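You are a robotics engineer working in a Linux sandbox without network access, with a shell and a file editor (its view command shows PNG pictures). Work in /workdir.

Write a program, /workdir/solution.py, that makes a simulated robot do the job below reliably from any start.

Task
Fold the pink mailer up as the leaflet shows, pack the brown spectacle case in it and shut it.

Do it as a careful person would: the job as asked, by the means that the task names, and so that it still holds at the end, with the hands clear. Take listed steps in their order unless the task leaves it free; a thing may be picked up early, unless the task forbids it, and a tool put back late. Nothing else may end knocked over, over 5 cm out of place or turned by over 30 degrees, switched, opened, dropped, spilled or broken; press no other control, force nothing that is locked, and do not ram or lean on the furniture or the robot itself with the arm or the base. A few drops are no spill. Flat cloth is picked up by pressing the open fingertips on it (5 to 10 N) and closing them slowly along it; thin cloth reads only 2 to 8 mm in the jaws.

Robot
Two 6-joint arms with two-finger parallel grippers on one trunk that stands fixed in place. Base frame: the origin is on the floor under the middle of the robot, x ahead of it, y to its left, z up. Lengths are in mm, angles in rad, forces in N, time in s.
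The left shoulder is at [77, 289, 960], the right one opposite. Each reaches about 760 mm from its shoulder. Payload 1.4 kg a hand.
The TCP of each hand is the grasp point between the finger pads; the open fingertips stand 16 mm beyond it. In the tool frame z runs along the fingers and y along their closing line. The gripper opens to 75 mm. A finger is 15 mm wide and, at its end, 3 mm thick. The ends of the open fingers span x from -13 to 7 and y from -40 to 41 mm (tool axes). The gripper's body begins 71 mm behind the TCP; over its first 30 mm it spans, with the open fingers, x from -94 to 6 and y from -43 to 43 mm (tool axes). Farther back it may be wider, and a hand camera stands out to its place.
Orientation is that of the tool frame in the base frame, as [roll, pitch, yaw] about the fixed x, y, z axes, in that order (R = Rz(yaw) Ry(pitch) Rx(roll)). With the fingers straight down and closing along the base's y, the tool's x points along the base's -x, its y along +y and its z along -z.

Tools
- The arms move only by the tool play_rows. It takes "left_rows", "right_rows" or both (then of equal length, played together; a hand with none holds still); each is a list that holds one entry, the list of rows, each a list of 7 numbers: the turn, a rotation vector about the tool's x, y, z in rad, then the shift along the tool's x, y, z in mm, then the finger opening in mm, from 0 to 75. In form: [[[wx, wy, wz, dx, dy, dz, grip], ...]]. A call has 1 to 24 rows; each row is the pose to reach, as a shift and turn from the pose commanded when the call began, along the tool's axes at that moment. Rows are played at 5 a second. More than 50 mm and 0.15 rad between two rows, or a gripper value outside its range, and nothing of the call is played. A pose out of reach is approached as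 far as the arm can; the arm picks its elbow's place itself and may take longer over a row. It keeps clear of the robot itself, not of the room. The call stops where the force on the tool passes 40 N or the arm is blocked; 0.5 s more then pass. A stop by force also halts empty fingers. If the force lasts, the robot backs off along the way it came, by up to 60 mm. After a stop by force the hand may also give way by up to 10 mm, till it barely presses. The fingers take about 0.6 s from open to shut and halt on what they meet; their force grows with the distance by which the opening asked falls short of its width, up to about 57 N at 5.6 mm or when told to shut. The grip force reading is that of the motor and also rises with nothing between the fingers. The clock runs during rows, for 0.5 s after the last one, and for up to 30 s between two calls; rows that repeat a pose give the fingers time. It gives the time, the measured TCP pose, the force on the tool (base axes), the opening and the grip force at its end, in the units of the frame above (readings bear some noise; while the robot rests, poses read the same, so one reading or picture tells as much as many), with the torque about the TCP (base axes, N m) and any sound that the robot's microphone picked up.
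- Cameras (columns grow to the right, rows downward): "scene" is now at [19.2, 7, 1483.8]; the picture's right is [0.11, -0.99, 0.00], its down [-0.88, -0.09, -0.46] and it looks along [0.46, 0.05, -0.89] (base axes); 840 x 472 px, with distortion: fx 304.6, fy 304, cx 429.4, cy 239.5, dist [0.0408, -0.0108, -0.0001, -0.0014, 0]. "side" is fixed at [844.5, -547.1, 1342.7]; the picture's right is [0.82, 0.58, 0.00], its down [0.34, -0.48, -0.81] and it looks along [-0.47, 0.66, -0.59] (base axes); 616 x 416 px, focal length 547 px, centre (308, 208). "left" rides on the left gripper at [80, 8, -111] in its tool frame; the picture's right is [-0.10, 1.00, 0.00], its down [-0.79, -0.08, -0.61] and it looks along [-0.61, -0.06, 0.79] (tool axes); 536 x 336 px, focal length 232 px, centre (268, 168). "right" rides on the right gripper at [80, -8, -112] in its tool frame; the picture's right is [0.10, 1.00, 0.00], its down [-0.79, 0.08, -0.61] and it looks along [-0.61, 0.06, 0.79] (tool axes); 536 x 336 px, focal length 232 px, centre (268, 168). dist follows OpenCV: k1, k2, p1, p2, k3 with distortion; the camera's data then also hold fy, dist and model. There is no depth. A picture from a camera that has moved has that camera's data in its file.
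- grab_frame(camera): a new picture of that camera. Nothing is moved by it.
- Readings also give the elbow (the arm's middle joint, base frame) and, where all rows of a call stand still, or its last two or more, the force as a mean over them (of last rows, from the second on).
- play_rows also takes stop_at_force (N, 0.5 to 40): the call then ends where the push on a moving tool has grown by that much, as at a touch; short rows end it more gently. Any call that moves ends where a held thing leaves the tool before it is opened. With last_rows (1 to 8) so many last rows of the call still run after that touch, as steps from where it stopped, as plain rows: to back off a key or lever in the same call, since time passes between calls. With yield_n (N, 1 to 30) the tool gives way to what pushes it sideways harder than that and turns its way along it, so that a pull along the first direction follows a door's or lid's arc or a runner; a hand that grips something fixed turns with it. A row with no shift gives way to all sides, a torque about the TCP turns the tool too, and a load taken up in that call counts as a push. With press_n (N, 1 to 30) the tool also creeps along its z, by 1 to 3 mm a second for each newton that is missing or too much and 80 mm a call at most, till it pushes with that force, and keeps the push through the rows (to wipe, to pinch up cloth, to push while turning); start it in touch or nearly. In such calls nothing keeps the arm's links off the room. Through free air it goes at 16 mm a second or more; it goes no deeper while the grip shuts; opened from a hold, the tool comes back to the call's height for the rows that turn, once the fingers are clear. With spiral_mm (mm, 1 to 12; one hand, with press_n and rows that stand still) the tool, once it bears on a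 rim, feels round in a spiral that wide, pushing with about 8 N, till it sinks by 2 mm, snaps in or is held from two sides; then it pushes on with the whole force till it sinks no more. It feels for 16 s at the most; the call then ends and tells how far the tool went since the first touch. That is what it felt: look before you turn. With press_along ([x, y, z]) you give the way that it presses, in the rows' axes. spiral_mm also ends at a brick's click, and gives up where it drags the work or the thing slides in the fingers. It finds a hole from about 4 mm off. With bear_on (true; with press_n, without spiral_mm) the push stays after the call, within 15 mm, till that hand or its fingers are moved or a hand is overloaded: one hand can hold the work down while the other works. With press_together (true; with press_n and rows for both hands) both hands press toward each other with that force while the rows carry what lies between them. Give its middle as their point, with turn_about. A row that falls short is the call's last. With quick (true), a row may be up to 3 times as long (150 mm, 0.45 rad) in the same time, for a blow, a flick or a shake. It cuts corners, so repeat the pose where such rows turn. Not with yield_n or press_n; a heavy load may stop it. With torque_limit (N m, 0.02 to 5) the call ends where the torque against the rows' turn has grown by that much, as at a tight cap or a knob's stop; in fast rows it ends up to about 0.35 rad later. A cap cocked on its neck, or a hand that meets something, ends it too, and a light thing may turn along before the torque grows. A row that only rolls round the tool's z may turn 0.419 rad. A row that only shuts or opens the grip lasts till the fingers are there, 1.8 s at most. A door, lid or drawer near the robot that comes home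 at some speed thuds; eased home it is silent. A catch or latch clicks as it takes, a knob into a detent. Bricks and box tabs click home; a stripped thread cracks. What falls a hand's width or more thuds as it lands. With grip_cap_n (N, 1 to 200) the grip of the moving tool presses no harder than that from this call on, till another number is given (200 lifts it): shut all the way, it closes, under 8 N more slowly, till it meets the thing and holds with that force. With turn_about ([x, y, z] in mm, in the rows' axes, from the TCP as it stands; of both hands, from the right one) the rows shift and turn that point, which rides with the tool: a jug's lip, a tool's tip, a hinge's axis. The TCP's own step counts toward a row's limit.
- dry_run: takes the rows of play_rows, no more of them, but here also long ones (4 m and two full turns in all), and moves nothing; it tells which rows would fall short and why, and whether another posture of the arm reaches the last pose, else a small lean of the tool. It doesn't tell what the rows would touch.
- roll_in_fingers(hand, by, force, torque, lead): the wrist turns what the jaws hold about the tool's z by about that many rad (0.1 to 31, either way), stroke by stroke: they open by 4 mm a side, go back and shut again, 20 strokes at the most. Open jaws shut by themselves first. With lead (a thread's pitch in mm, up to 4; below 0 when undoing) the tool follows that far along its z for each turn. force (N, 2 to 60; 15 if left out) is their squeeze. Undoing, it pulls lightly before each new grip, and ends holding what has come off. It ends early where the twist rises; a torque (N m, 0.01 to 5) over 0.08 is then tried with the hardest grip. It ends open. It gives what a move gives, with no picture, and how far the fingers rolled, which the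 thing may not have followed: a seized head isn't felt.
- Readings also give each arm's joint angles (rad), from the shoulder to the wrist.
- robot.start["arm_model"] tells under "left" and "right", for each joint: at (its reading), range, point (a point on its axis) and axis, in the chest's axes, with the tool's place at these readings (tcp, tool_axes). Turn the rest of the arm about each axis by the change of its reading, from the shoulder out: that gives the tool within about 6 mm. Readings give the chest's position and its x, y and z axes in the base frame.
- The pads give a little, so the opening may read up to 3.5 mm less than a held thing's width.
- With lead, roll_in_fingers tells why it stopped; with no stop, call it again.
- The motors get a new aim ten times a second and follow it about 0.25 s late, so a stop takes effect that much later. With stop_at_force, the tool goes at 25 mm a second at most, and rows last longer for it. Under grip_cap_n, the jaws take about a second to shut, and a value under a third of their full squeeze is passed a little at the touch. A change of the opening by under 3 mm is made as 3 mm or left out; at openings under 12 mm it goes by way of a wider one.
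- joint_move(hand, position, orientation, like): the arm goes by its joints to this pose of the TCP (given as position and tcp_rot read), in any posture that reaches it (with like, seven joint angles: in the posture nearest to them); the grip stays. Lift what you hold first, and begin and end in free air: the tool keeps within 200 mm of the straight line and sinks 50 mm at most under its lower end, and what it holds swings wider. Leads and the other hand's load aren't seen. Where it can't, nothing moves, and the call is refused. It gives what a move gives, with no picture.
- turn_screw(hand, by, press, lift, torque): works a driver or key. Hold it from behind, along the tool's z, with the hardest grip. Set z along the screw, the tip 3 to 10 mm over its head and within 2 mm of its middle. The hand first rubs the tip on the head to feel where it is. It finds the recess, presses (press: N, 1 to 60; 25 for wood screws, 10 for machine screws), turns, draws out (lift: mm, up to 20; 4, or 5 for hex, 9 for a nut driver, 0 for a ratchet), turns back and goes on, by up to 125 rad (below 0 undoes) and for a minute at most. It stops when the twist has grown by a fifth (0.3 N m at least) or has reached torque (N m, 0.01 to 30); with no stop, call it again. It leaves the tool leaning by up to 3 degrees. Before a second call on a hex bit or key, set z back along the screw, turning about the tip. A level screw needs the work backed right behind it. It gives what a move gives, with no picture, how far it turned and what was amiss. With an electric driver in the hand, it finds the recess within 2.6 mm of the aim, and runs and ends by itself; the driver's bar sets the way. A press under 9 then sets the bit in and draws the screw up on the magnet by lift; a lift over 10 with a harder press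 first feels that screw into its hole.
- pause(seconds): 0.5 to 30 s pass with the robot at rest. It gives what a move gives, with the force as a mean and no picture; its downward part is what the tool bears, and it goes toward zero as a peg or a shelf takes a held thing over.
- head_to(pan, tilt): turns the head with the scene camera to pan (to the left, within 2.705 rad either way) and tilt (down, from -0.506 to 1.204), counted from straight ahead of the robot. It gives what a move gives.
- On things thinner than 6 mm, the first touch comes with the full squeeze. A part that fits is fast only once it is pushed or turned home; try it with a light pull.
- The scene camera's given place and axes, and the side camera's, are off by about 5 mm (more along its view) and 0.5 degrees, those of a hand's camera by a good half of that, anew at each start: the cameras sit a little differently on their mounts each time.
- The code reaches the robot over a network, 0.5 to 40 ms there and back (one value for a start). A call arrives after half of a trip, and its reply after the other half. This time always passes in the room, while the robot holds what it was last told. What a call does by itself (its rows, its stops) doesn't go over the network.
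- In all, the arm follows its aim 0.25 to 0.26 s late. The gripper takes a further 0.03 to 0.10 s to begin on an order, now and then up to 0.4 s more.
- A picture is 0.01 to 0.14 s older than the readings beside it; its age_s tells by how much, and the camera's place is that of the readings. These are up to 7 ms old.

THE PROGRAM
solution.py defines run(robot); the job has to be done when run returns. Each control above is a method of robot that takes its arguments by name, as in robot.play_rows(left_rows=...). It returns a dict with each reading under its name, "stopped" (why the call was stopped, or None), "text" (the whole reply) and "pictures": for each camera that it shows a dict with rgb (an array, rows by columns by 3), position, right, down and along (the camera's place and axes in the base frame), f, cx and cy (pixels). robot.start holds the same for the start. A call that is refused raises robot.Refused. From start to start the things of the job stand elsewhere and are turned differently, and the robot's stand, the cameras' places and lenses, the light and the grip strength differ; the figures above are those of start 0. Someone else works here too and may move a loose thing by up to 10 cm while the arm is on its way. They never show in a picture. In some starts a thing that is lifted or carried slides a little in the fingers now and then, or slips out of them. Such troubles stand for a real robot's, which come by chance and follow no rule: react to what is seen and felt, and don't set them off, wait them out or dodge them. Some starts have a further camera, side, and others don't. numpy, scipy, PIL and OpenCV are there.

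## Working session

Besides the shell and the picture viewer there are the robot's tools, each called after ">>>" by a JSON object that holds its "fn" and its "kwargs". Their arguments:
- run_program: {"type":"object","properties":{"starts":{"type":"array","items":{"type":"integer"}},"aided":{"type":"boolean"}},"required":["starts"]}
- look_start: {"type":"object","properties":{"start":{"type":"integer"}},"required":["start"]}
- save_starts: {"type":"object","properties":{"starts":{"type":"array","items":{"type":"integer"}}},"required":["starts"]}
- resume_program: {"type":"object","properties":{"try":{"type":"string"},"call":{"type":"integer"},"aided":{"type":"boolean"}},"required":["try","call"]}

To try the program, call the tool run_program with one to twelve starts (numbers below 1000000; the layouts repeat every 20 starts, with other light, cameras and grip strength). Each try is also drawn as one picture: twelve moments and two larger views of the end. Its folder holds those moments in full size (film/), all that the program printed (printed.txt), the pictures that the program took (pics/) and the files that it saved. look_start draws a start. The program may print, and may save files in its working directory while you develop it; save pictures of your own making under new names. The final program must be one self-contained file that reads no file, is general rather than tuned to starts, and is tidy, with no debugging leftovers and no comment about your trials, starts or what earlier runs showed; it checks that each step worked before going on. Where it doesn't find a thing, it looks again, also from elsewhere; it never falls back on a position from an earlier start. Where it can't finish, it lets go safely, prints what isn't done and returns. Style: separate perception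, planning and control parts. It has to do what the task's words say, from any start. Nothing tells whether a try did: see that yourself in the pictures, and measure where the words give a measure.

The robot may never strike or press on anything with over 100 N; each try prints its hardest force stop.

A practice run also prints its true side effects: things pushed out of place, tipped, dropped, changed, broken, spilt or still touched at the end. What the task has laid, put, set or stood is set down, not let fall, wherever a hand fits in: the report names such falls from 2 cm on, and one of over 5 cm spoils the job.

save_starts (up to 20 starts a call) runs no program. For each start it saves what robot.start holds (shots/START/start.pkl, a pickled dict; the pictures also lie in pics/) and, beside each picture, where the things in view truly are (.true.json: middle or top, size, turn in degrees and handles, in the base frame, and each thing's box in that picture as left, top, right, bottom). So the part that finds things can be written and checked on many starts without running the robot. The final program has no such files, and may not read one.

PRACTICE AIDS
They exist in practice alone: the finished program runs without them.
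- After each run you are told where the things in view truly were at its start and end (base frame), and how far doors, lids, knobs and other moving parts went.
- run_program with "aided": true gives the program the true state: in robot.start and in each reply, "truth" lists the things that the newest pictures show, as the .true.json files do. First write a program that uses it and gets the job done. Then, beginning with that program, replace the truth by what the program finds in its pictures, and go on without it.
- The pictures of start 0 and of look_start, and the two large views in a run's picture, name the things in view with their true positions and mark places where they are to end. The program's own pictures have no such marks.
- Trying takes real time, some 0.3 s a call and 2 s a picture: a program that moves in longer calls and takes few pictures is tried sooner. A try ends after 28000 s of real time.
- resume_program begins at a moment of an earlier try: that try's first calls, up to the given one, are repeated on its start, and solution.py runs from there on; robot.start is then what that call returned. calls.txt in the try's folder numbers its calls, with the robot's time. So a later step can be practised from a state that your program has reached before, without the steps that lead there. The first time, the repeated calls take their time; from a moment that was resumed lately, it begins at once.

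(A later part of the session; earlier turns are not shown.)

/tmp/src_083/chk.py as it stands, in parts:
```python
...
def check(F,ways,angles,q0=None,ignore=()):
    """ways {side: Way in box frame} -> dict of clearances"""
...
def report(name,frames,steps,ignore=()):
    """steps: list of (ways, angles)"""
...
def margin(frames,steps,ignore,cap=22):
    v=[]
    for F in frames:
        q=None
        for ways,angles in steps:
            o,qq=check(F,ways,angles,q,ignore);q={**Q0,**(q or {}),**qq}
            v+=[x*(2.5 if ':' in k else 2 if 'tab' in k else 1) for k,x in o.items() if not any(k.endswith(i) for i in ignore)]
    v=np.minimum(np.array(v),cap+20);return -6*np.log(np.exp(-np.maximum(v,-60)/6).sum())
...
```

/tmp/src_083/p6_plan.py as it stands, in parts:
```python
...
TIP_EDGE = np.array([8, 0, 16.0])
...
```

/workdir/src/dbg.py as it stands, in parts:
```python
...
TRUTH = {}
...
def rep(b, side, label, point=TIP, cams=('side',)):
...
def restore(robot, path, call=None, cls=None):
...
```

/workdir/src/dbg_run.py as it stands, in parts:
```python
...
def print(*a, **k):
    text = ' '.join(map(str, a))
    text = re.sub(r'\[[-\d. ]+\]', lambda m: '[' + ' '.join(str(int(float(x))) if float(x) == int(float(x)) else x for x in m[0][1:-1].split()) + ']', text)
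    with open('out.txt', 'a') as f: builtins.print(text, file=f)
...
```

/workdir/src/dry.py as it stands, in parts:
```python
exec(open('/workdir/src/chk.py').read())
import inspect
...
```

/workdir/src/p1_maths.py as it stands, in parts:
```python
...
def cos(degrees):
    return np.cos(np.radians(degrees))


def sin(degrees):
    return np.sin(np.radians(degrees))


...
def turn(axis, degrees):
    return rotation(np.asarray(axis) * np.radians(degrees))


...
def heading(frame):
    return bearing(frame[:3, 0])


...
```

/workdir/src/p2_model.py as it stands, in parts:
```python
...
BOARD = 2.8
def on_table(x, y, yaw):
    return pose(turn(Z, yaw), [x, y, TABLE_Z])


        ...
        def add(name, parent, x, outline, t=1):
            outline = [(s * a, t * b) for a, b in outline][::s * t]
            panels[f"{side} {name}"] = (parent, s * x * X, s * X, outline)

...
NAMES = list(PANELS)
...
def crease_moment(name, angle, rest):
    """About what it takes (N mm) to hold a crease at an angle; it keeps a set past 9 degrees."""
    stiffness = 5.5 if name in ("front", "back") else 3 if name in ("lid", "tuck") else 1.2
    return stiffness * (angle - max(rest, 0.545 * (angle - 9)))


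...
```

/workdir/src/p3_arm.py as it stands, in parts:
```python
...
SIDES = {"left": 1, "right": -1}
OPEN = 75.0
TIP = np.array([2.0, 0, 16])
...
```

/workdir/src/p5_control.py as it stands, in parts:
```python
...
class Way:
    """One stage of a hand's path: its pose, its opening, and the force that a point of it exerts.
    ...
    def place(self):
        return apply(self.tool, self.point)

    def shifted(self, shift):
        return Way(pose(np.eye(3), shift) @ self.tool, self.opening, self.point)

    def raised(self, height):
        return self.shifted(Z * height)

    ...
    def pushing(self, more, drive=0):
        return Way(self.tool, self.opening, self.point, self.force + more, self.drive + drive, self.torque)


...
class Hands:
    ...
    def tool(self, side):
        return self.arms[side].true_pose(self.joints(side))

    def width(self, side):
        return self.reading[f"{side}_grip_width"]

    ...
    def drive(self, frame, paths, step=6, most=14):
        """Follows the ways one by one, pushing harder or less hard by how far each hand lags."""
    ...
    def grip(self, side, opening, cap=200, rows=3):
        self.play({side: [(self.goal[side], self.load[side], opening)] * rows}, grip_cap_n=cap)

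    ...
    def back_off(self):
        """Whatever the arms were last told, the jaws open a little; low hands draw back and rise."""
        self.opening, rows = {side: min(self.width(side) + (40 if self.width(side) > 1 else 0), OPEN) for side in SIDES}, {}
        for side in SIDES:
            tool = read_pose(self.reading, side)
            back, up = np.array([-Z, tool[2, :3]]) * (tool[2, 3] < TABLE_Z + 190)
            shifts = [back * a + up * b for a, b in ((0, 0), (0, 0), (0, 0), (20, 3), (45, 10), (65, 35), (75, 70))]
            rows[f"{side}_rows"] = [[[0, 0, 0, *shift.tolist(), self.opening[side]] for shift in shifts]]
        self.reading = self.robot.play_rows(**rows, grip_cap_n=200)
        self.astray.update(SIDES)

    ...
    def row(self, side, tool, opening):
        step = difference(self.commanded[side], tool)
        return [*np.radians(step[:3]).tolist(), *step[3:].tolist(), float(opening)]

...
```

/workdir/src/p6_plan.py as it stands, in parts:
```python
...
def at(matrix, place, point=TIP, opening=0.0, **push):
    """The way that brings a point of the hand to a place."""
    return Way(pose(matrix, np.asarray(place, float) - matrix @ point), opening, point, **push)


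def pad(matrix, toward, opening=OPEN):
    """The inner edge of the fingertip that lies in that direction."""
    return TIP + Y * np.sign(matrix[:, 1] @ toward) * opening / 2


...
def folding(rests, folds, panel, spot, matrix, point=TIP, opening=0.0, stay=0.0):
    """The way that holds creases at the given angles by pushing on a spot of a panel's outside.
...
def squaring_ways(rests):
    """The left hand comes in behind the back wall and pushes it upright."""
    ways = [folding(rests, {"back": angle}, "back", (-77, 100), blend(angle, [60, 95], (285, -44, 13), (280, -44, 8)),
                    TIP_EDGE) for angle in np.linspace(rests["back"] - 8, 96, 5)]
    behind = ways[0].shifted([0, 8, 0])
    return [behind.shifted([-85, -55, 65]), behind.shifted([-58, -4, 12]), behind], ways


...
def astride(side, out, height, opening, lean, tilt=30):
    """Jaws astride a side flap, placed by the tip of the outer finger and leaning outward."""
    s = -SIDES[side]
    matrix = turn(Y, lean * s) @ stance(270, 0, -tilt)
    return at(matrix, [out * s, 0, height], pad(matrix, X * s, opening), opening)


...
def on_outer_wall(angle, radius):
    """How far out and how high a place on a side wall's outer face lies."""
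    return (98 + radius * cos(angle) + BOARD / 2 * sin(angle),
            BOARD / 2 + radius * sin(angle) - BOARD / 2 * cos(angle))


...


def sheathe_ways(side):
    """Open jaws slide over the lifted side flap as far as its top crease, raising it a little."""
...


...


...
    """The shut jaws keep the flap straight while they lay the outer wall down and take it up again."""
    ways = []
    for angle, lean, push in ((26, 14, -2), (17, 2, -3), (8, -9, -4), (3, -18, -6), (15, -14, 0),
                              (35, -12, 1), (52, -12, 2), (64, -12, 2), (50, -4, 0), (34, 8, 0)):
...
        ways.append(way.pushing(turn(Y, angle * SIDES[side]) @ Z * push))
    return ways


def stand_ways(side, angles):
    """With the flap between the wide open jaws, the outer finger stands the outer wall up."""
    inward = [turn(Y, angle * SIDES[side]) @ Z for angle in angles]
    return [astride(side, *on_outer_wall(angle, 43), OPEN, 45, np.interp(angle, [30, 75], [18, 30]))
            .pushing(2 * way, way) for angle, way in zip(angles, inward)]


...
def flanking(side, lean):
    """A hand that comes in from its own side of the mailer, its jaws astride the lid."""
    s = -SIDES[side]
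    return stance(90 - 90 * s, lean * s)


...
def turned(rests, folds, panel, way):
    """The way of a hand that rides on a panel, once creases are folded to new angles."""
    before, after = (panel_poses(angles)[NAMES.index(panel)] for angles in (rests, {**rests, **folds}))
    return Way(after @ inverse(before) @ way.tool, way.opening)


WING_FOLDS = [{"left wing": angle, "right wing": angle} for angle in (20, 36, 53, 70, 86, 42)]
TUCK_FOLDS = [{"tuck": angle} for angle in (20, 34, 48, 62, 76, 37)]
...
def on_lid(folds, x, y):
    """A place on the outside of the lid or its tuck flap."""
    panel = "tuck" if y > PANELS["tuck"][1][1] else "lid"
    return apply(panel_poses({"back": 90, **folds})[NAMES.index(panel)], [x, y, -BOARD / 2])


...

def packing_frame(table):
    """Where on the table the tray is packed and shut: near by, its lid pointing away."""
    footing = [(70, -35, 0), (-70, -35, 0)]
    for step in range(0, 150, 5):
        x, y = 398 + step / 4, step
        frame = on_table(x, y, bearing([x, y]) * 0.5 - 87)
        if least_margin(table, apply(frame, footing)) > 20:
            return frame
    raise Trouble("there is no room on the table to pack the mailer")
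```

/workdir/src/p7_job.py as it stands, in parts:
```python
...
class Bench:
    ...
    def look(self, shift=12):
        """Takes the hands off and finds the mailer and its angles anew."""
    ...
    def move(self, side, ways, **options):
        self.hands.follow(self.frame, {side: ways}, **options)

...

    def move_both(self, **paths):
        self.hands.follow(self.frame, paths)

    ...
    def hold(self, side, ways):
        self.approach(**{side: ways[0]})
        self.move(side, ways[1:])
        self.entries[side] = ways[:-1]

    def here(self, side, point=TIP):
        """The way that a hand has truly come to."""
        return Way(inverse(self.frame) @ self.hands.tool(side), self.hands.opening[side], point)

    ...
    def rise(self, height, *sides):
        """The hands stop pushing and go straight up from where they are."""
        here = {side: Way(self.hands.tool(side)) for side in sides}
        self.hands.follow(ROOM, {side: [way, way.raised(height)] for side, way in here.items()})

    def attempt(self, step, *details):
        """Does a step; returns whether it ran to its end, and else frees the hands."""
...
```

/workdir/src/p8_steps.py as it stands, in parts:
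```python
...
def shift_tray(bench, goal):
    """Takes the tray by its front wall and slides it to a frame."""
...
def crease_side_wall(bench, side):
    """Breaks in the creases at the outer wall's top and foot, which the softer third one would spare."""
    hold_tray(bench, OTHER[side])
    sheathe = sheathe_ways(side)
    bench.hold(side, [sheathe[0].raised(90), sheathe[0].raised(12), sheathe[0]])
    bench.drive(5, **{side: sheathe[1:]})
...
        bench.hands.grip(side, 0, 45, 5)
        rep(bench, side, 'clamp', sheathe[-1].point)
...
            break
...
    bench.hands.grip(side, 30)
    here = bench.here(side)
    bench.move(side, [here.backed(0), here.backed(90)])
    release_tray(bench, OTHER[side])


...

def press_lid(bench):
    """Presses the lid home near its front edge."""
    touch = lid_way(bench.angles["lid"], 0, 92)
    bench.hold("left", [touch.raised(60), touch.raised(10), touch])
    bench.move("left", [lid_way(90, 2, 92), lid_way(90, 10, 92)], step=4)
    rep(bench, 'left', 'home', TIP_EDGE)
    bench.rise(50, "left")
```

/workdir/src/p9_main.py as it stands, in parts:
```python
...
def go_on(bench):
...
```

```bash
cd /workdir/src; python3 - <<'E'
p='p6_plan.py'; s=open(p).read()
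s=s.replace("(277, -40, 26), (274, -44, 8)","(285, -44, 13), (280, -44, 8)")
s=s.replace("[behind.shifted([-90, -20, 80]), behind.shifted([-70, 0, 25]), behind]","[behind.shifted([-85, -55, 65]), behind.shifted([-58, -4, 12]), behind]")
a=s.index('def sheathe_ways'); b=s.index('def stand_ways')
s=s[:a]+'''def sheathing(side, push, *row):
    deeper, lift = turn(Y, -row[3] * SIDES[side]) @ -Z, turn(Y, -row[3] * SIDES[side]) @ X * SIDES[side]
    return astride(side, *row).pushing(push * (deeper + 0.7 * lift), deeper)


def sheathe_ways(side):
    """Open jaws slide over the lifted side flap as far as its top crease, raising it a little."""
    return [sheathing(side, *row) for row in ((0, 220, 7, 36, 42, 5), (1, 196, 7, 36, 42, 5), (3, 172, 6, 34, 42, 8),
                                              (2, 162, 11, 30, 40, 14), (3, 153, 19, 27, 35, 21), (3, 145, 26, 24, 30, 27))]


def clamp_ways(side, radius):
    """The jaws close on the flap, their tips that far from the outer wall's foot."""
    return [sheathing(side, push, *on_outer_wall(34, radius), opening, 27) for push, opening in ((3, 21), (2, 13), (2, 5))]


def crease_ways(side, radius):
    """The shut jaws keep the flap straight while they lay the outer wall down and take it up again."""
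    ways = []
    for angle, lean, push in ((26, 14, -2), (17, 2, -3), (8, -9, -4), (3, -18, -6), (15, -14, 0),
                              (35, -12, 1), (52, -12, 2), (64, -12, 2), (50, -4, 0), (34, 8, 0)):
        way = astride(side, *np.add(on_outer_wall(angle, radius), [0, 1]), 3, lean)
        ways.append(way.pushing(turn(Y, angle * SIDES[side]) @ Z * push))
    return ways


'''+s[b:]
open(p,'w').write(s)
p='p8_steps.py'; s=open(p).read()
a=s.index("    bench.hands.grip(side, 0, 45, 5)\n"); b=s.index("    bench.hands.grip(side, 30)\n")
s=s[:a]+'''    for radius in (51, 54, 57):
        bench.drive(5, **{side: clamp_ways(side, radius)})
        bench.hands.grip(side, 0, 45, 5)
        rep(bench, side, 'clamp', sheathe[-1].point)
        if all(bench.reaches(side, way, 15, step=5, grip=0) for way in crease_ways(side, radius)):
            break
        bench.hands.grip(side, 21)
'''+s[b:]
s=s.replace("    rep(bench, side, 'open', w.point)\n","")
open(p,'w').write(s)
p='p7_job.py'; s=open(p).read()
s=s.replace('''    def move_both(self''','''    def reaches(self, side, way, tolerance, **options):
        """Moves a hand to a way and tells whether it has got there."""
        self.move(side, [way], **options)
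        rep(self, side, 'reach', way.point, cams=())
        return np.linalg.norm(self.here(side, way.point).place() - way.place()) < tolerance

    def move_both(self''')
open(p,'w').write(s)
p='p5_control.py'; s=open(p).read()
s=s.replace("{side: min(self.width(side) + 16, OPEN) for side in SIDES}","{side: min(self.width(side) + (40 if self.width(side) > 1 else 0), OPEN) for side in SIDES}")
open(p,'w').write(s)
E
cat > x_b.py <<'E'
def main(robot):
    b = restore(robot, '/workdir/runs/090_start1/s16.pkl'); TRUTH['verbose']=1
    go_on(b)
E
./mk x_b.py
```

```text
(no output)
```

>>> {"fn": "resume_program", "kwargs": {"try": "090_start1", "call": 435, "aided": true}}

```text
start 1: the program ran to its end; ended at 1141 s after 339 calls; force stops 0; side effects: none; picture: runs/091_start1/film.png
truly, at the start (base frame, mm): pink mailer middle [473.0, 84.0, 741.0], turned -68.0 degrees; brown spectacle case middle [722.0, -31.0, 756.0], turned -129.0 degrees; pink mailer inside top [477.0, 85.0, 743.0], turned -68.0 degrees; pink mailer left front ear middle [354.0, 165.0, 741.0], turned to -0.0 degrees (shut 90.0, open 0.0); pink mailer left outer wall middle [428.0, 199.0, 741.0], turned to -0.0 degrees (shut 90.0, open 0.0); pink mailer left wall top middle [417.0, 226.0, 741.0], turned to 0.0 degrees (shut 90.0, open 0.0); pink mailer left inner wall middle [407.0, 252.0, 741.0], turned to 0.0 degrees (shut 90.0, open 0.0); pink mailer front wall middle [397.0, 54.0, 741.0], turned to 0.0 degrees (shut 90.0, open 0.0); pink mailer left back ear middle [505.0, 225.0, 741.0], turned to 0.0 degrees (shut 90.0, open 0.0); pink mailer right front ear middle [442.0, -57.0, 741.0], turned to -0.0 degrees (shut 90.0, open 0.0); pink mailer back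 wall middle [550.0, 114.0, 741.0], turned to -0.0 degrees (shut 90.0, open 0.0); pink mailer left lid wing middle [587.0, 242.0, 741.0], turned to 0.0 degrees (shut 90.0, open 0.0); pink mailer right outer wall middle [519.0, -31.0, 741.0], turned to -0.0 degrees (shut 90.0, open 0.0); pink mailer right wall top middle [529.0, -58.0, 741.0], turned to 0.0 degrees (shut 90.0, open 0.0); pink mailer right inner wall middle [540.0, -85.0, 741.0], turned to 0.0 degrees (shut 90.0, open 0.0); pink mailer lid middle [624.0, 144.0, 741.0], turned to -0.0 degrees (shut 90.0, open 0.0)
truly, at the end (base frame, mm): pink mailer middle [545.0, 59.0, 741.0], turned -101.0 degrees; brown spectacle case middle [537.0, 59.0, 759.0], turned -103.0 degrees; pink mailer inside top [549.0, 59.0, 743.0], turned -101.0 degrees; pink mailer right lid wing middle [528.0, -25.0, 813.0], turned to 93.3 degrees (shut 90.0, open 0.0); pink mailer tuck flap middle [494.0, 69.0, 851.0], turned to 60.8 degrees (shut 90.0, open 0.0); pink mailer right wall top middle [526.0, -34.0, 793.0], turned to 83.9 degrees (shut 90.0, open 0.0); pink mailer right outer wall middle [526.0, -37.0, 767.0], turned to 89.5 degrees (shut 90.0, open 0.0); pink mailer right inner wall middle [527.0, -30.0, 768.0], turned to 95.3 degrees (shut 90.0, open 0.0); pink mailer left wall top middle [564.0, 153.0, 793.0], turned to 87.4 degrees (shut 90.0, open 0.0); pink mailer front wall middle [490.0, 70.0, 767.0], turned to 90.7 degrees (shut 90.0, open 0.0); pink mailer lid middle [557.0, 57.0, 826.0], turned to 50.9 degrees (shut 90.0, open 0.0); pink mailer left outer wall middle [564.0, 156.0, 767.0], turned to 89.5 degrees (shut 90.0, open 0.0); pink mailer left inner wall middle [563.0, 149.0, 768.0], turned to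 91.8 degrees (shut 90.0, open 0.0); pink mailer back wall middle [600.0, 49.0, 767.0], turned to 91.2 degrees (shut 90.0, open 0.0); leaflet middle [681.0, 413.0, 873.0], turned -51.0 degrees
truly, parts that move: pink mailer left front ear turns from 90 (shut) to 0 (open) degrees: -0 at the start, -0 to 90.1 on the way, 89.5 at the end; pink mailer left outer wall turns from 90 (shut) to 0 (open) degrees: -0 at the start, -0 to 90.5 on the way, 89.5 at the end; pink mailer left wall top turns from 90 (shut) to 0 (open) degrees: 0 at the start, 0 to 102.7 on the way, 87.4 at the end; pink mailer left inner wall turns from 90 (shut) to 0 (open) degrees: 0 at the start, -2.4 to 109 on the way, 91.8 at the end; pink mailer front wall turns from 90 (shut) to 0 (open) degrees: 0 at the start, 0 to 91.1 on the way, 90.7 at the end; pink mailer left back ear turns from 90 (shut) to 0 (open) degrees: 0 at the start, 0 to 90 on the way, 89.5 at the end; pink mailer right front ear turns from 90 (shut) to 0 (open) degrees: -0 at the start, -0 to 90 on the way, 89.5 at the end; pink mailer back wall turns from 90 (shut) to 0 (open) degrees: -0 at the start, -0 to 91.5 on the way, 91.2 at the end
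```

```bash
cd /workdir; ./brief 091; grep -A32 -m1 "crease_side_wall left" runs/091*/out.txt | cut -c1-130 | tail -26
```

```text
=== /workdir/runs/091_start1
17@480 crease_side_wall left 1 411,76,-68 [-1 0 1] front=87 back=88 LO=25 LT=52 LI=5 LFE=90 LBE=82 RO=90 RT=85 RI=95 RFE=90 RBE=90 
    ~~ box [0, 8, 1] call 510 close_side_wall | crimp_side_wall(bench, side)
    ~~ box [-1, -7, -1] call 511 close_side_wall | crimp_side_wall(bench, side)
    !! t787 ['heard: click, click']
    ~~ box [0, 11, 2] call 522 close_side_wall | crimp_side_wall(bench, side)
18@529 close_side_wall left 1 420,67,-69 [0 12 5] LO=89 LT=87 LI=92 LBE=90 
    case [623 -176] 13 [616.0, -179.0, 756.0] -168.0
19@549 pack_case 1 416,67,-69 [-1 -1 -4]  case [-2 1 19] 1
    ~~ box [-13, 4, -8] call 554 shift_tray | bench.move("left", [held], step=6)
20@561 shift_tray 1 414,62,-82 [1 -2 1]  case [-4 1 19] 2
    ~~ box [0, -2, -5] call 567 bend_wings | bend_flaps(bench, {side: f"{side} wing" for side in SIDES}, WING_FOLDS
21@583 bend_wings 1 411,61,-83 [0 0 -3] LW=42 RW=41 case [-4 2 19] 1
    ~~ box [2, 3, -1] call 597 double_wing | bench.drive(3, **{side: push, other: braced(held, push)})
    ~~ box [-2, -2, 3] call 600 double_wing | bench.drive(3, **{side: push, other: braced(held, push)})
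22@613 double_wing left 1 412,59,-82 [1 3 1] LW=94 case [-4 3 19] 1
    ~~ box [-3, 0, -2] call 627 double_wing | bench.drive(3, **{side: push, other: braced(held, push)})
    ~~ box [3, 1, 4] call 631 double_wing | bench.drive(3, **{side: push, other: braced(held, push)})
23@643 double_wing right 1 412,62,-83 [-2 -3 1] RW=94 case [-4 4 19] 1
    ~~ box [-1, 0, 5] call 654 bend_tuck | bend_flaps(bench, {"left": "tuck"}, TUCK_FOLDS)
24@666 bend_tuck 1 414,62,-83 [1 1 2] tuck=33 case [-4 1 19] 2
25@678 crease_lid 1 416,61,-83 [0 1 2] lid=38 case [-4 1 19] 2
    ~~ box [1, -3, 5] call 692 shut_lid | bench.chase(left=[ajar] * 3 + hook, right=[fold[0].shifted([0, -y, 4])
    ~~ box [1, -2, -7] call 699 shut_lid | bench.move_both(right=[way.shifted(0) for way in fold[-2:1:-2]] + [fol
    ~~ box [-1, 1, -7] call 703 shut_lid | bench.chase(left=hook, right=tuck)
    ~~ box [-2, -2, 3] call 704 shut_lid | bench.chase(left=hook, right=tuck)
    ~~ box [-1, -3, 5] call 705 shut_lid | bench.chase(left=hook, right=tuck)
    ~~ box [0, -1, 6] call 706 shut_lid | bench.chase(left=hook, right=tuck)
    ~~ box [1, 0, 6] call 708 shut_lid | bench.chase(left=hook, right=tuck)
    ~~ box [4, 1, 2] call 710 shut_lid | bench.chase(left=hook, right=tuck)
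    ~~ box [1, 2, -17] call 714 shut_lid | bench.move_both(right=[way.shifted([0, -30, 5]), way.shifted([70, -40,
    ~~ box [9, 0, 9] call 722 look | self.withdraw(*SIDES)
26@726 shut_lid 1 423,67,-71 [13 -5 8] lid=46 tuck=57 case [-2 3 19] -1
    ~~ box [-6, 2, 26] call 729 shift_tray | take_front_wall(bench, "left")
    ~~ box [-4, 1, 13] call 732 shift_tray | leave_front_wall(bench, "left")
27@738 shift_tray 2 462,74,-81 [2 -8 51] tuck=60 case [-1 -1 19] -1
    ~~ box [-6, 6, 27] call 741 shift_tray | take_front_wall(bench, "left")
28@750 shift_tray 3 492,71,-87 [-5 -1 80] lid=51 case [0 -3 19] -1
    ~~ box [-7, 7, 31] call 753 shift_tray | take_front_wall(bench, "left")
29@762 shift_tray 4 522,67,-94 [-11 6 109]  case [0 -5 19] -2
    ~~ box [-7, 4, 29] call 765 shift_tray | take_front_wall(bench, "left")
30@774 shift_tray 5 552,61,-101 [-18 17 138]  case [2 -8 19] -2
    TROUBLE shift_tray doesn't succeed
  l [-142 -3 26] err [-1 -3 -3] F2-1 box [-1 1 3] LI=23 LT=3 LO=34 lid=1
  l [-137 -2 30] err [4 -2 1] F2-1 box [-1 1 3] LI=14 LT=14 LO=40 LBE=83
clamp   l tip [-142 -1 28] err [8 -1 3] rot 2 f [-5 -4 9] w3/44N box [-2 1 3] LI=-1 LT=20 LO=44 LBE=84 front=88 back=87 lid=1 RT=8
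reach   l tip [-131 1 36] err [13 1 12] rot 4 f [-6 -7 18] w3/46N box [-2 1 4] LT=25 LO=50
  l [-140 -6 30] err [4 -6 -1] F4-1 box [-2 1 4] LI=15 LT=11 LO=38 LBE=82
  l [-141 -6 29] err [3 -6 -2] F2-1 box [-2 1 4] LT=10 LO=37
  l [-136 -4 33] err [8 -4 2] F2-1 box [-2 1 4] LI=9 LT=12 LO=43 LBE=83
clamp   l tip [-143 -4 29] err [9 -4 3] rot 3 f [-3 -2 6] w3/51N box [-2 1 4] LT=20 LO=44
reach   l tip [-138 -3 31] err [9 -3 6] rot 3 f [-4 -4 10] w3/54N box [-2 2 5] LT=38 LO=40
reach   l tip [-149 -4 15] err [1 -4 -2] rot 1 f [0 0 3] w2/49N box [-2 2 5] LT=75 LO=14
reach   l tip [-151 -3 8] err [1 -3 0] rot 2 f [-1 -1 6] w2/49N box [-2 2 5] LI=2 LT=92 LO=6
reach   l tip [-150 -4 4] err [2 -4 0] rot 2 f [-2 0 9] w2/49N box [-2 2 5] LI=5 LT=103 LO=-0
reach   l tip [-149 -4 14] err [1 -4 -1] rot 1 f [2 1 0] w2/48N box [-2 1 4] LT=89 LO=11
reach   l tip [-143 -4 30] err [0 -4 -2] rot 2 f [1 -1 -1] w2/48N box [-2 1 4] LT=69 LO=31 lid=2
reach   l tip [-132 -5 43] err [0 -5 -1] rot 2 f [-2 0 -2] w2/48N box [-2 1 4] LT=54 LO=47 LBE=84
reach   l tip [-125 -5 48] err [-2 -5 -2] rot 2 f [-3 -1 -2] w2/48N box [-2 1 4] LT=45 LO=56
reach   l tip [-137 -6 40] err [-3 -6 -2] rot 2 f [1 2 -2] w2/48N box [-1 1 3] LT=50 LO=44 LBE=84
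reach   l tip [-145 -7 29] err [-2 -7 -3] rot 2 f [1 0 0] w2/48N box [-1 1 3] LT=52 LO=30 LBE=82
LOOK17 call 480 t742 at 411,76,-68 moved [-1 0 1] vs [1 -1 -2] 0.71 front=87 back=88 LO=25 LT=52 LI=5 LFE=90 LBE=82 LW=-2 RO=90 RT
>> close_side_wall left 1
  l [-131 -1 26] err [4 -1 2] F2-1 box [-1 -2 2] LO=40 LBE=83 front=88 RO=90 RI=96
  l [-127 -1 32] err [-1 -1 -2] F2-0 box [-1 -2 2] LO=47 LBE=84
  l [-118 -1 38] err [-4 -1 -3] F2+1 box [-1 -2 2] LO=63 LBE=87
  l [-102 -1 41] err [-1 -1 -4] F2+1 box [-1 -2 2] LO=90 LBE=90
  l [-103 -4 41] err [-3 -4 -6] F1+0 box [-1 0 3] LI=9 LT=53 LO=86 LBE=89
  l [-102 -3 43] err [-2 -3 -3] F1-1 box [-1 0 3] LI=12 LT=60 LO=90
```

```bash
cd /workdir; grep -A62 -m1 ">> shut_lid" runs/091*/out.txt | grep -v "~~" | cut -c1-140; ls runs/091_start1/pics | grep side.png | tail -14 | tr '\n' ' '
```

```text
>> shut_lid 1
  l [10 14 81] err [0 3 0] F1+2 box [-1 -1 0] lid=54
  l [10 12 81] err [0 1 0] F1+3 box [-1 -1 0] lid=55
  l [11 10 80] err [1 -1 0] F1+3 box [-1 -1 0] lid=57
  l [10 10 81] err [0 -1 1] F1+2 box [-1 -1 0] 
  r [-8 -85 99] err [0 3 0] F1+2 box [-1 -1 0] 
  l [11 7 81] err [1 -3 0] F2+2 box [-1 -1 0] lid=58 tuck=38
  r [-8 -85 92] err [0 2 2] F2+3 box [-1 -1 0] 
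  l [10 9 79] err [0 -1 -1] F3+2 box [-1 -1 1] lid=59 tuck=46
  r [-8 -84 82] err [0 0 0] F3+4 box [-1 -1 1] 
  l [10 8 79] err [0 -3 -2] F4+5 box [-1 -2 1] tuck=57
  r [-8 -81 73] err [0 0 -1] F4+3 box [-1 -2 1] 
  l [10 10 79] err [0 -1 -2] F5+5 box [0 -3 5] lid=60 tuck=64
  r [-8 -74 66] err [0 1 -1] F6+4 box [0 -3 5] 
  l [8 12 78] err [-2 1 -3] F5+6 box [0 -4 7] lid=61 tuck=69
  r [-7 -67 61] err [1 0 0] F6+4 box [0 -4 7] 
  l [7 13 77] err [-3 2 -3] F6+7 box [1 -4 7] tuck=75
  r [-7 -62 57] err [1 -5 -3] F6+3 box [1 -4 7] 
  l [9 13 79] err [-1 2 -1] F6+7 box [1 -4 7] lid=59 tuck=86
  r [-7 -54 56] err [1 -6 -4] F6+7 box [1 -4 7] 
  l [11 14 85] err [1 3 5] F6+4 box [0 -3 8] lid=54 tuck=105
  r [-8 -37 61] err [0 2 1] F6+6 box [0 -3 8] 
  l [12 13 85] err [2 2 5] F6+2 box [0 -3 8] tuck=116
  r [-8 -28 58] err [0 2 -2] F6+7 box [0 -3 8] 
  l [13 11 85] err [3 0 5] F6+5 box [0 -4 7] tuck=116
  r [-8 -28 58] err [0 2 -2] F6+8 box [0 -4 7] 
bent    r tip [-8 -28 58] err [3 1 -7] rot 1 f [-1 -2 -4] w0/11N box [0 -4 7] lid=54 tuck=116
hop     r tip [-9 -66 111] err [-1 0 -1] rot 0 f [2 -2 0] w0/11N box [1 -5 0] lid=55 tuck=61
  l [8 13 79] err [-2 2 -2] F2+3 box [1 -5 0] lid=57
  r [-8 -63 102] err [0 -1 -2] F0+1 box [1 -5 0] 
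  l [9 7 76] err [-1 -4 -5] F3+5 box [0 -4 -7] lid=59
  r [-7 -56 99] err [1 3 1] F1+2 box [0 -4 -7] 
  l [10 5 78] err [0 -6 -3] F3+9 box [-2 -6 -4] lid=60 tuck=62
  r [-11 -51 98] err [-3 2 5] F2+4 box [-2 -6 -4] 
  l [11 8 77] err [1 -3 -3] F4+11 box [-3 -8 2] lid=61 tuck=64
  r [-13 -45 97] err [-5 2 8] F4+10 box [-3 -8 2] 
  l [11 13 78] err [1 2 -3] F5+12 box [-3 -9 8] lid=65 tuck=67
  r [-14 -40 90] err [-6 0 4] F4+14 box [-3 -9 8] 
  l [11 15 77] err [1 4 -4] F5+13 box [-3 -8 12] lid=66 tuck=72
  r [-14 -37 87] err [-6 -3 2] F5+14 box [-3 -8 12] 
  l [9 18 76] err [-1 7 -4] F5+14 box [-2 -8 14] 
  r [-13 -34 87] err [-5 -2 3] F5+14 box [-2 -8 14] 
  l [8 17 72] err [-2 8 -5] F5+14 box [0 -8 16] lid=72
  r [-11 -35 76] err [-3 -1 0] F5+14 box [0 -8 16] 
  l [7 13 67] err [-3 7 -5] F5+14 box [2 -7 15] lid=78
  r [-7 -39 63] err [1 -3 -5] F5+12 box [2 -7 15] 
  l [7 12 63] err [-3 7 -5] F4+14 box [3 -6 14] lid=82
  r [-4 -39 56] err [4 -1 -3] F4+9 box [3 -6 14] 
  l [7 12 62] err [-3 8 -3] F4+14 box [3 -6 14] 
  r [-5 -42 53] err [3 -2 -1] F4+8 box [3 -6 14] 
in      r tip [-5 -42 53] err [-6 -5 2] rot 2 f [1 -6 2] w0/11N box [3 -6 14] lid=82 tuck=73
alone   l tip [8 0 59] err [-3 -3 -7] rot 1 f [0 -2 3] w60/1N box [3 -4 -1] tuck=61
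  l [7 0 56] err [-3 -4 -7] F4-2 box [3 -4 -1] lid=84 tuck=60
  l [10 2 56] err [0 -2 -2] F4-2 box [3 -4 -1] 
717_side.png 722_side.png 728_side.png 734_side.png 754_side.png 757_side.png 769_side.png 771_side.png 776_side.png 783_side.png 795_side.png 807_side.png 819_side.png 831_side.png 
```

```bash
cd /workdir/src; cp -r /workdir/src /tmp/src_091; python3 - <<'E'
p='p6_plan.py'; s=open(p).read()
s=s.replace('''def packing_frame(table):''','''PINCH_RADIUS, PINCH_FOLD, PINCH_LID = 24, 120, 73
PINCH = dict(lean=58, back=-8, x=0)


def pinch_stance(lid, slope):
    """The left hand turned along with the lid, its jaws' line sloping by so much across the upright lid."""
    matrix = turn(X, PINCH['back']) @ flanking("left", PINCH['lean'])
    across = turn(X, -slope) @ Z
    return turn(X, lid) @ matrix @ turn(Z, np.degrees(np.arctan(matrix[:, 1] @ across / (matrix[:, 0] @ -across))))


def pinch_ways(rests):
    """One fingertip folds the tuck flap down until it's pinched against the other one, behind the lid."""
    lid, ways = rests["lid"], []
    matrix, ahead = pinch_stance(lid, 90 - PINCH_FOLD / 2), turn(X, lid) @ Y
    for tuck in (*np.linspace(rests["tuck"] - 10, PINCH_FOLD, 9), PINCH_FOLD):
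        gap = PINCH_RADIUS * sin(tuck) + BOARD / 2 * (1 - cos(tuck)) + np.interp(tuck, [80, 110], [7, 0])
        opening = gap / abs(matrix[:, 1] @ ahead)
        point = pad(matrix, -ahead, opening) - TIP + TIP_EDGE
        ways.append(folding({**rests, "back": 90}, {"lid": lid, "tuck": tuck}, "tuck", (PINCH['x'], 217.5 + PINCH_RADIUS), matrix, point, opening))
    return ways


def carry_ways(rests, pinch):
    """The pinch takes the lid down till the tuck flap's edge is inside the front wall."""
    upright = {"back": 90, "lid": rests["lid"]}
    ways = []
    for lid in np.linspace(rests["lid"], PINCH_LID, 9)[1:]:
        way, down = turned(upright, {"lid": lid}, "lid", pinch), turn(X, lid) @ -Y
        force = down * crease_moment("lid", lid, rests["lid"]) / 90 - turn(X, lid) @ Z * np.interp(lid, [0, 30, 60], [5, 2, 0.5])
        ways.append(Way(way.tool, way.opening, pinch.point, force, down))
    return ways


def shutting_ways(pinch):
    """The finger on the lid stays and presses it home, while the other one lets the tuck flap go."""
    ways = []
    for lid, turned_back, opening, force in ((PINCH_LID, 10, 4, 1.5), (PINCH_LID + 1, 24, 10, 2), (PINCH_LID + 2, 42, 22, 2.5),
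                                             (80, 48, 26, 3.5), (85, 52, 28, 4), (90, 55, 30, 6), (90, 55, 30, 9)):
        matrix, down = pinch_stance(lid - turned_back, 90 - PINCH_FOLD / 2), turn(X, lid) @ -Y
        opening += pinch.opening
        point = pad(matrix, Y, opening) - TIP + TIP_EDGE
        ways.append(at(matrix, on_lid({"lid": lid}, PINCH['x'] + 6, 217.5 - PINCH_RADIUS), point, opening, force=down * force, drive=down))
    return ways


def packing_frame(table):''')
open(p,'w').write(s)
p='p8_steps.py'; s=open(p).read()
s=s.replace('''def press_lid(bench):''','''def pinch_lid(bench):
    """Pinches tuck flap and lid together, takes them down into the tray and presses the lid home."""
    rests = bench.angles
    pinch = pinch_ways(rests)
    bench.hold("left", [pinch[0].shifted([-30, 0, 55]), pinch[0].raised(12), pinch[0]])
    bench.drive(4, left=pinch[1:])
    rep(bench, 'left', 'pinch', pinch[-1].point)
    bench.drive(2, left=carry_ways(rests, pinch[-1]))
    rep(bench, 'left', 'down', pinch[-1].point)
    shut = shutting_ways(pinch[-1])
    bench.drive(4, left=shut)
    rep(bench, 'left', 'shut', shut[-1].point)
    bench.rise(50, "left")


def press_lid(bench):''')
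open(p,'w').write(s)
E
cat > /tmp/g4.py <<'E'
exec(open('/workdir/src/chk.py').read())
A={**dict.fromkeys(NAMES[1:],0),'front':90,'back':90,'tuck':33,'left wing':94,'right wing':94}
for s in SIDES: A.update({f'{s} outer':90,f'{s} top':87,f'{s} inner':92,f'{s} front ear':90,f'{s} back ear':90})
frames=[on_table(398,0,-87),on_table(414,62,-82),on_table(425,80,-75),on_table(410,-10,-95)]
for lean,back in ((58,-8),(50,-8),(50,0),(65,0)):
    PINCH.update(lean=lean,back=back)
    p=pinch_ways(A);ts=[*np.linspace(23,120,9),120]
    report(f'pinch {lean} {back}',frames,[({'left':p[0].shifted([-30,0,55])},A)]+[({'left':w},{**A,'tuck':t}) for w,t in zip(p,ts)])
    c=carry_ways(A,p[-1]);report('carry',frames,[({'left':w},{**A,'tuck':120,'lid':l}) for w,l in zip(c,np.linspace(0,73,9)[1:])])
    s=shutting_ways(p[-1]);report('shut',frames[:1],[({'left':w},{**A,'tuck':t,'lid':l}) for w,l,t in zip(s,(73,74,75,80,85,90,90),(112,103,102,98,95,90,90))])
print([round(w.opening) for w in p],[w.force.round(1) for w in p], p[-1].tool.round(2))
E
python3 /tmp/g4.py
```

```text
== pinch 58 -8
  (398,0,-87) l:tuck=-4@1 l:lid=-2@9
  (414,62,-82) l:tuck=-4@1 l:lid=-2@9
  (425,80,-75) l:tuck=-4@1 l:lid=-2@9
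  (410,-10,-95) llim=22@0 l:tuck=-4@1 l:lid=-2@9
== carry
  (398,0,-87) llim=-144@7 lbeam=-56@7 l:lid=-2@1 l:tuck=-2@1 l:front=2@7
  (414,62,-82) llim=-215@7 lbeam=-56@7 l:lid=-2@1 l:tuck=-2@1 l:front=2@7
  (425,80,-75) llim=-206@7 lbeam=-61@7 l:lid=-2@1 l:tuck=-2@1 l:front=2@7
  (410,-10,-95) llim=-111@7 lbeam=-34@7 l:lid=-2@1 l:tuck=-2@1 l:front=2@7
== shut
  (398,0,-87) llim=-42@0 lbeam=-28@0 ltab=20@5 l:front=-6@1 l:lid=-2@0 l:tuck=-6@0 l:left outer=8@5 l:left top=7@5
== pinch 50 -8
  (398,0,-87) l:tuck=-3@1 l:lid=-3@9
  (414,62,-82) l:tuck=-3@1 l:lid=-3@9
  (425,80,-75) l:tuck=-3@1 l:lid=-3@9
  (410,-10,-95) llim=13@0 l:tuck=-3@1 l:lid=-3@9
== carry
  (398,0,-87) llim=-88@7 lbeam=-49@7 l:lid=-3@2 l:tuck=-2@3 l:front=4@7
  (414,62,-82) llim=-153@7 lbeam=-65@7 l:lid=-3@2 l:tuck=-2@3 l:front=4@7
  (425,80,-75) llim=-128@7 lbeam=-51@7 l:lid=-3@2 l:tuck=-2@3 l:front=4@7
  (410,-10,-95) llim=-82@7 lbeam=-34@7 l:lid=-3@2 l:tuck=-2@3 l:front=4@7
== shut
  (398,0,-87) llim=1@0 lbeam=-21@0 ltab=24@5 l:front=-4@1 l:lid=-3@0 l:tuck=-5@0
== pinch 50 0
  (398,0,-87) l:tuck=-7@1 l:lid=1@9
  (414,62,-82) llim=22@0 l:tuck=-7@1 l:lid=1@9
  (425,80,-75) l:tuck=-7@1 l:lid=1@9
  (410,-10,-95) llim=16@0 l:tuck=-7@1 l:lid=1@9
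== carry
  (398,0,-87) llim=-194@7 lbeam=-85@7 ltab=4@7 l:lid=1@1 l:tuck=0@5 l:front=1@7
  (414,62,-82) llim=-273@7 lbeam=-76@7 ltab=4@7 l:lid=1@1 l:tuck=0@5 l:front=1@7
  (425,80,-75) llim=-255@7 lbeam=-76@7 ltab=4@7 l:lid=1@1 l:tuck=0@5 l:front=1@7
  (410,-10,-95) llim=-197@7 lbeam=-69@7 ltab=4@7 l:lid=1@1 l:tuck=0@5 l:front=1@7
== shut
  (398,0,-87) llim=-28@0 lbeam=-25@0 ltab=11@5 l:lid=-5@0 l:tuck=-6@1 l:front=-7@1
== pinch 65 0
  (398,0,-87) l:tuck=-8@1 l:lid=1@9
  (414,62,-82) l:tuck=-8@1 l:lid=1@9
  (425,80,-75) l:tuck=-8@1 l:lid=1@9
  (410,-10,-95) llim=24@0 l:tuck=-8@1 l:lid=1@9
== carry
  (398,0,-87) llim=-291@7 lbeam=-68@7 ltab=9@7 l:lid=1@2 l:tuck=0@0 l:front=-3@7
  (414,62,-82) llim=-330@7 lbeam=-73@7 ltab=7@7 l:lid=1@2 l:tuck=0@0 l:front=-3@7
  (425,80,-75) llim=-331@7 lbeam=-74@7 ltab=6@7 l:lid=1@2 l:tuck=0@0 l:front=-3@7
  (410,-10,-95) llim=-226@7 lbeam=-63@7 ltab=9@7 l:lid=1@2 l:tuck=0@0 l:front=-3@7
== shut
  (398,0,-87) llim=-105@0 lbeam=-38@6 ltab=4@5 l:front=-10@1 l:lid=-5@0 l:tuck=-9@0 l:left outer=5@5 l:left top=6@5 l:left inner=7@1 l:left front ear=6@1
[20, 25, 30, 34, 36, 37, 34, 30, 27, 27] [array([ 0. , -0.3,  4.5]), array([ 0. ,  0.1, -0.6]), array([ 0. ,  0.4, -3. ]), array([ 0. ,  0.7, -4.5]), array([ 0. ,  1. , -5.4]), array([ 0. ,  1.2, -5.6]), array([ 0. ,  1.3, -6. ]), array([ 0. ,  1.5, -6.6]), array([ 0. ,  1.6, -7.5]), array([ 0. ,  1.6, -7.5])] [[ -0.36   0.23   0.91  -8.57]
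 [  0.54   0.84   0.    42.16]
 [ -0.76   0.49  -0.42 171.1 ]
 [  0.     0.     0.     1.  ]]
```

```bash
cd /workdir/src; python3 - <<'E'
p='p6_plan.py'; s=open(p).read()
s=s.replace("PINCH = dict(lean=58, back=-8, x=0)","PINCH = dict(lean=58, back=-8, x=0, side='left')")
s=s.replace("""flanking("left", PINCH['lean'])""","flanking(PINCH['side'], PINCH['lean'])")
open(p,'w').write(s)
E
cat > /tmp/g5.py <<'E'
exec(open('/workdir/src/chk.py').read())
A={**dict.fromkeys(NAMES[1:],0),'front':90,'back':90,'tuck':33,'left wing':94,'right wing':94}
for s in SIDES: A.update({f'{s} outer':90,f'{s} top':87,f'{s} inner':92,f'{s} front ear':90,f'{s} back ear':90})
def steps():
    S=PINCH['side'];p=pinch_ways(A);c=carry_ways(A,p[-1])
    return [({S:p[0].raised(30)},A),({S:p[-1]},{**A,'tuck':120}),({S:c[3]},{**A,'tuck':120,'lid':36}),({S:c[-1]},{**A,'tuck':120,'lid':73})]
import sys
for side in SIDES:
  for F in [on_table(398,0,-87),on_table(414,62,-82),on_table(450,0,-87),on_table(450,0,-65),on_table(470,80,-65),on_table(470,80,-87),on_table(440,0,-105)]:
    res=[]
    for lean,back,x in product((45,55,65,75),(-15,-30,-45,-60),(0,-50)):
        PINCH.update(side=side,lean=lean,back=back,x=x*SIDES[side]);res.append((margin([F],steps(),('tuck','lid')),lean,back,x))
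    m,lean,back,x=max(res);PINCH.update(side=side,lean=lean,back=back,x=x*SIDES[side])
    report(f'{side} {m:.0f} {lean} {back} {x}',[F],steps())
E
time python3 /tmp/g5.py
```

```text
Traceback (most recent call last):
  File "/tmp/g5.py", line 12, in <module>
    PINCH.update(side=side,lean=lean,back=back,x=x*SIDES[side]);res.append((margin([F],steps(),('tuck','lid')),lean,back,x))
                                                                            ~~~~~~^^^^^^^^^^^^^^^^^^^^^^^^^^^^
  File "<string>", line 68, in margin
  File "<string>", line 37, in check
  File "<string>", line 16, in parts
  File "<string>", line 6, in dense
  File "scipy/spatial/_qhull.pyx", line 2492, in scipy.spatial._qhull.ConvexHull.__init__
  File "scipy/spatial/_qhull.pyx", line 356, in scipy.spatial._qhull._Qhull.__init__
scipy.spatial._qhull.QhullError: QH6154 Qhull precision error: Initial simplex is flat (facet 1 is coplanar with the interior point)

While executing:  | qhull i Qt
Options selected for Qhull 2020.2.r 2020/08/31:
  run-id 1399389822  incidence  Qtriangulate  _pre-merge  _zero-centrum
  _max-width 1e+02  Error-roundoff 43  _one-merge 3e+02  _near-inside 1.5e+03
  Visible-distance 86  U-max-coplanar 86  Width-outside 1.7e+02
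  _wide-facet 5.1e+02  _maxoutside 3.4e+02

The input to qhull appears to be less than 3 dimensional, or a
computation has overflowed.

Qhull could not construct a clearly convex simplex from points:
- p0(v4):    -2 4.8e+16    16
- p13(v3):   -59 4.8e+16   -40
- p2(v2):     8 4.8e+16    16
- p16(v1):   -92 4.8e+16   -56

The center point is coplanar with a facet, or a vertex is coplanar
with a neighboring facet.  The maximum round off error for
computing distances is 43.  The center point, facets and distances
to the center point are as follows:

center point   -36.25 4.793e+16      -16

facet p13 p2 p16 distance= -0.56
facet p0 p2 p16 distance=    0
facet p0 p13 p16 distance=  3.8
facet p0 p13 p2 distance=   14

These points either have a maximum or minimum x-coordinate, or
they maximize the determinant for k coordinates.  Trial points
are first selected from points that maximize a coordinate.

The min and max coordinates for each dimension are:
  0:       -92         8  difference=  100
  1:  4.793e+16  4.793e+16  difference=   24
  2:       -56        16  difference=   72

If the input should be full dimensional, you have several options that
may determine an initial simplex:
  - use 'QJ'  to joggle the input and make it full dimensional
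  - use 'QbB' to scale the points to the unit cube
  - use 'QR0' to randomly rotate the input for different maximum points
  - use 'Qs'  to search all points for the initial simplex
  - use 'En'  to specify a maximum roundoff error less than 43.
  - trace execution with 'T3' to see the determinant for each point.

If the input is lower dimensional:
  - use 'QJ' to joggle the input and make it full dimensional
  - use 'Qbk:0Bk:0' to delete coordinate k from the input.  You should
    pick the coordinate with the least range.  The hull will have the
    correct topology.
  - determine the flat containing the points, rotate the points
    into a coordinate plane, and delete the other coordinates.
  - add one or more points to make the input full dimensional.


real	0m1.158s
user	0m0.987s
sys	0m0.132s
```

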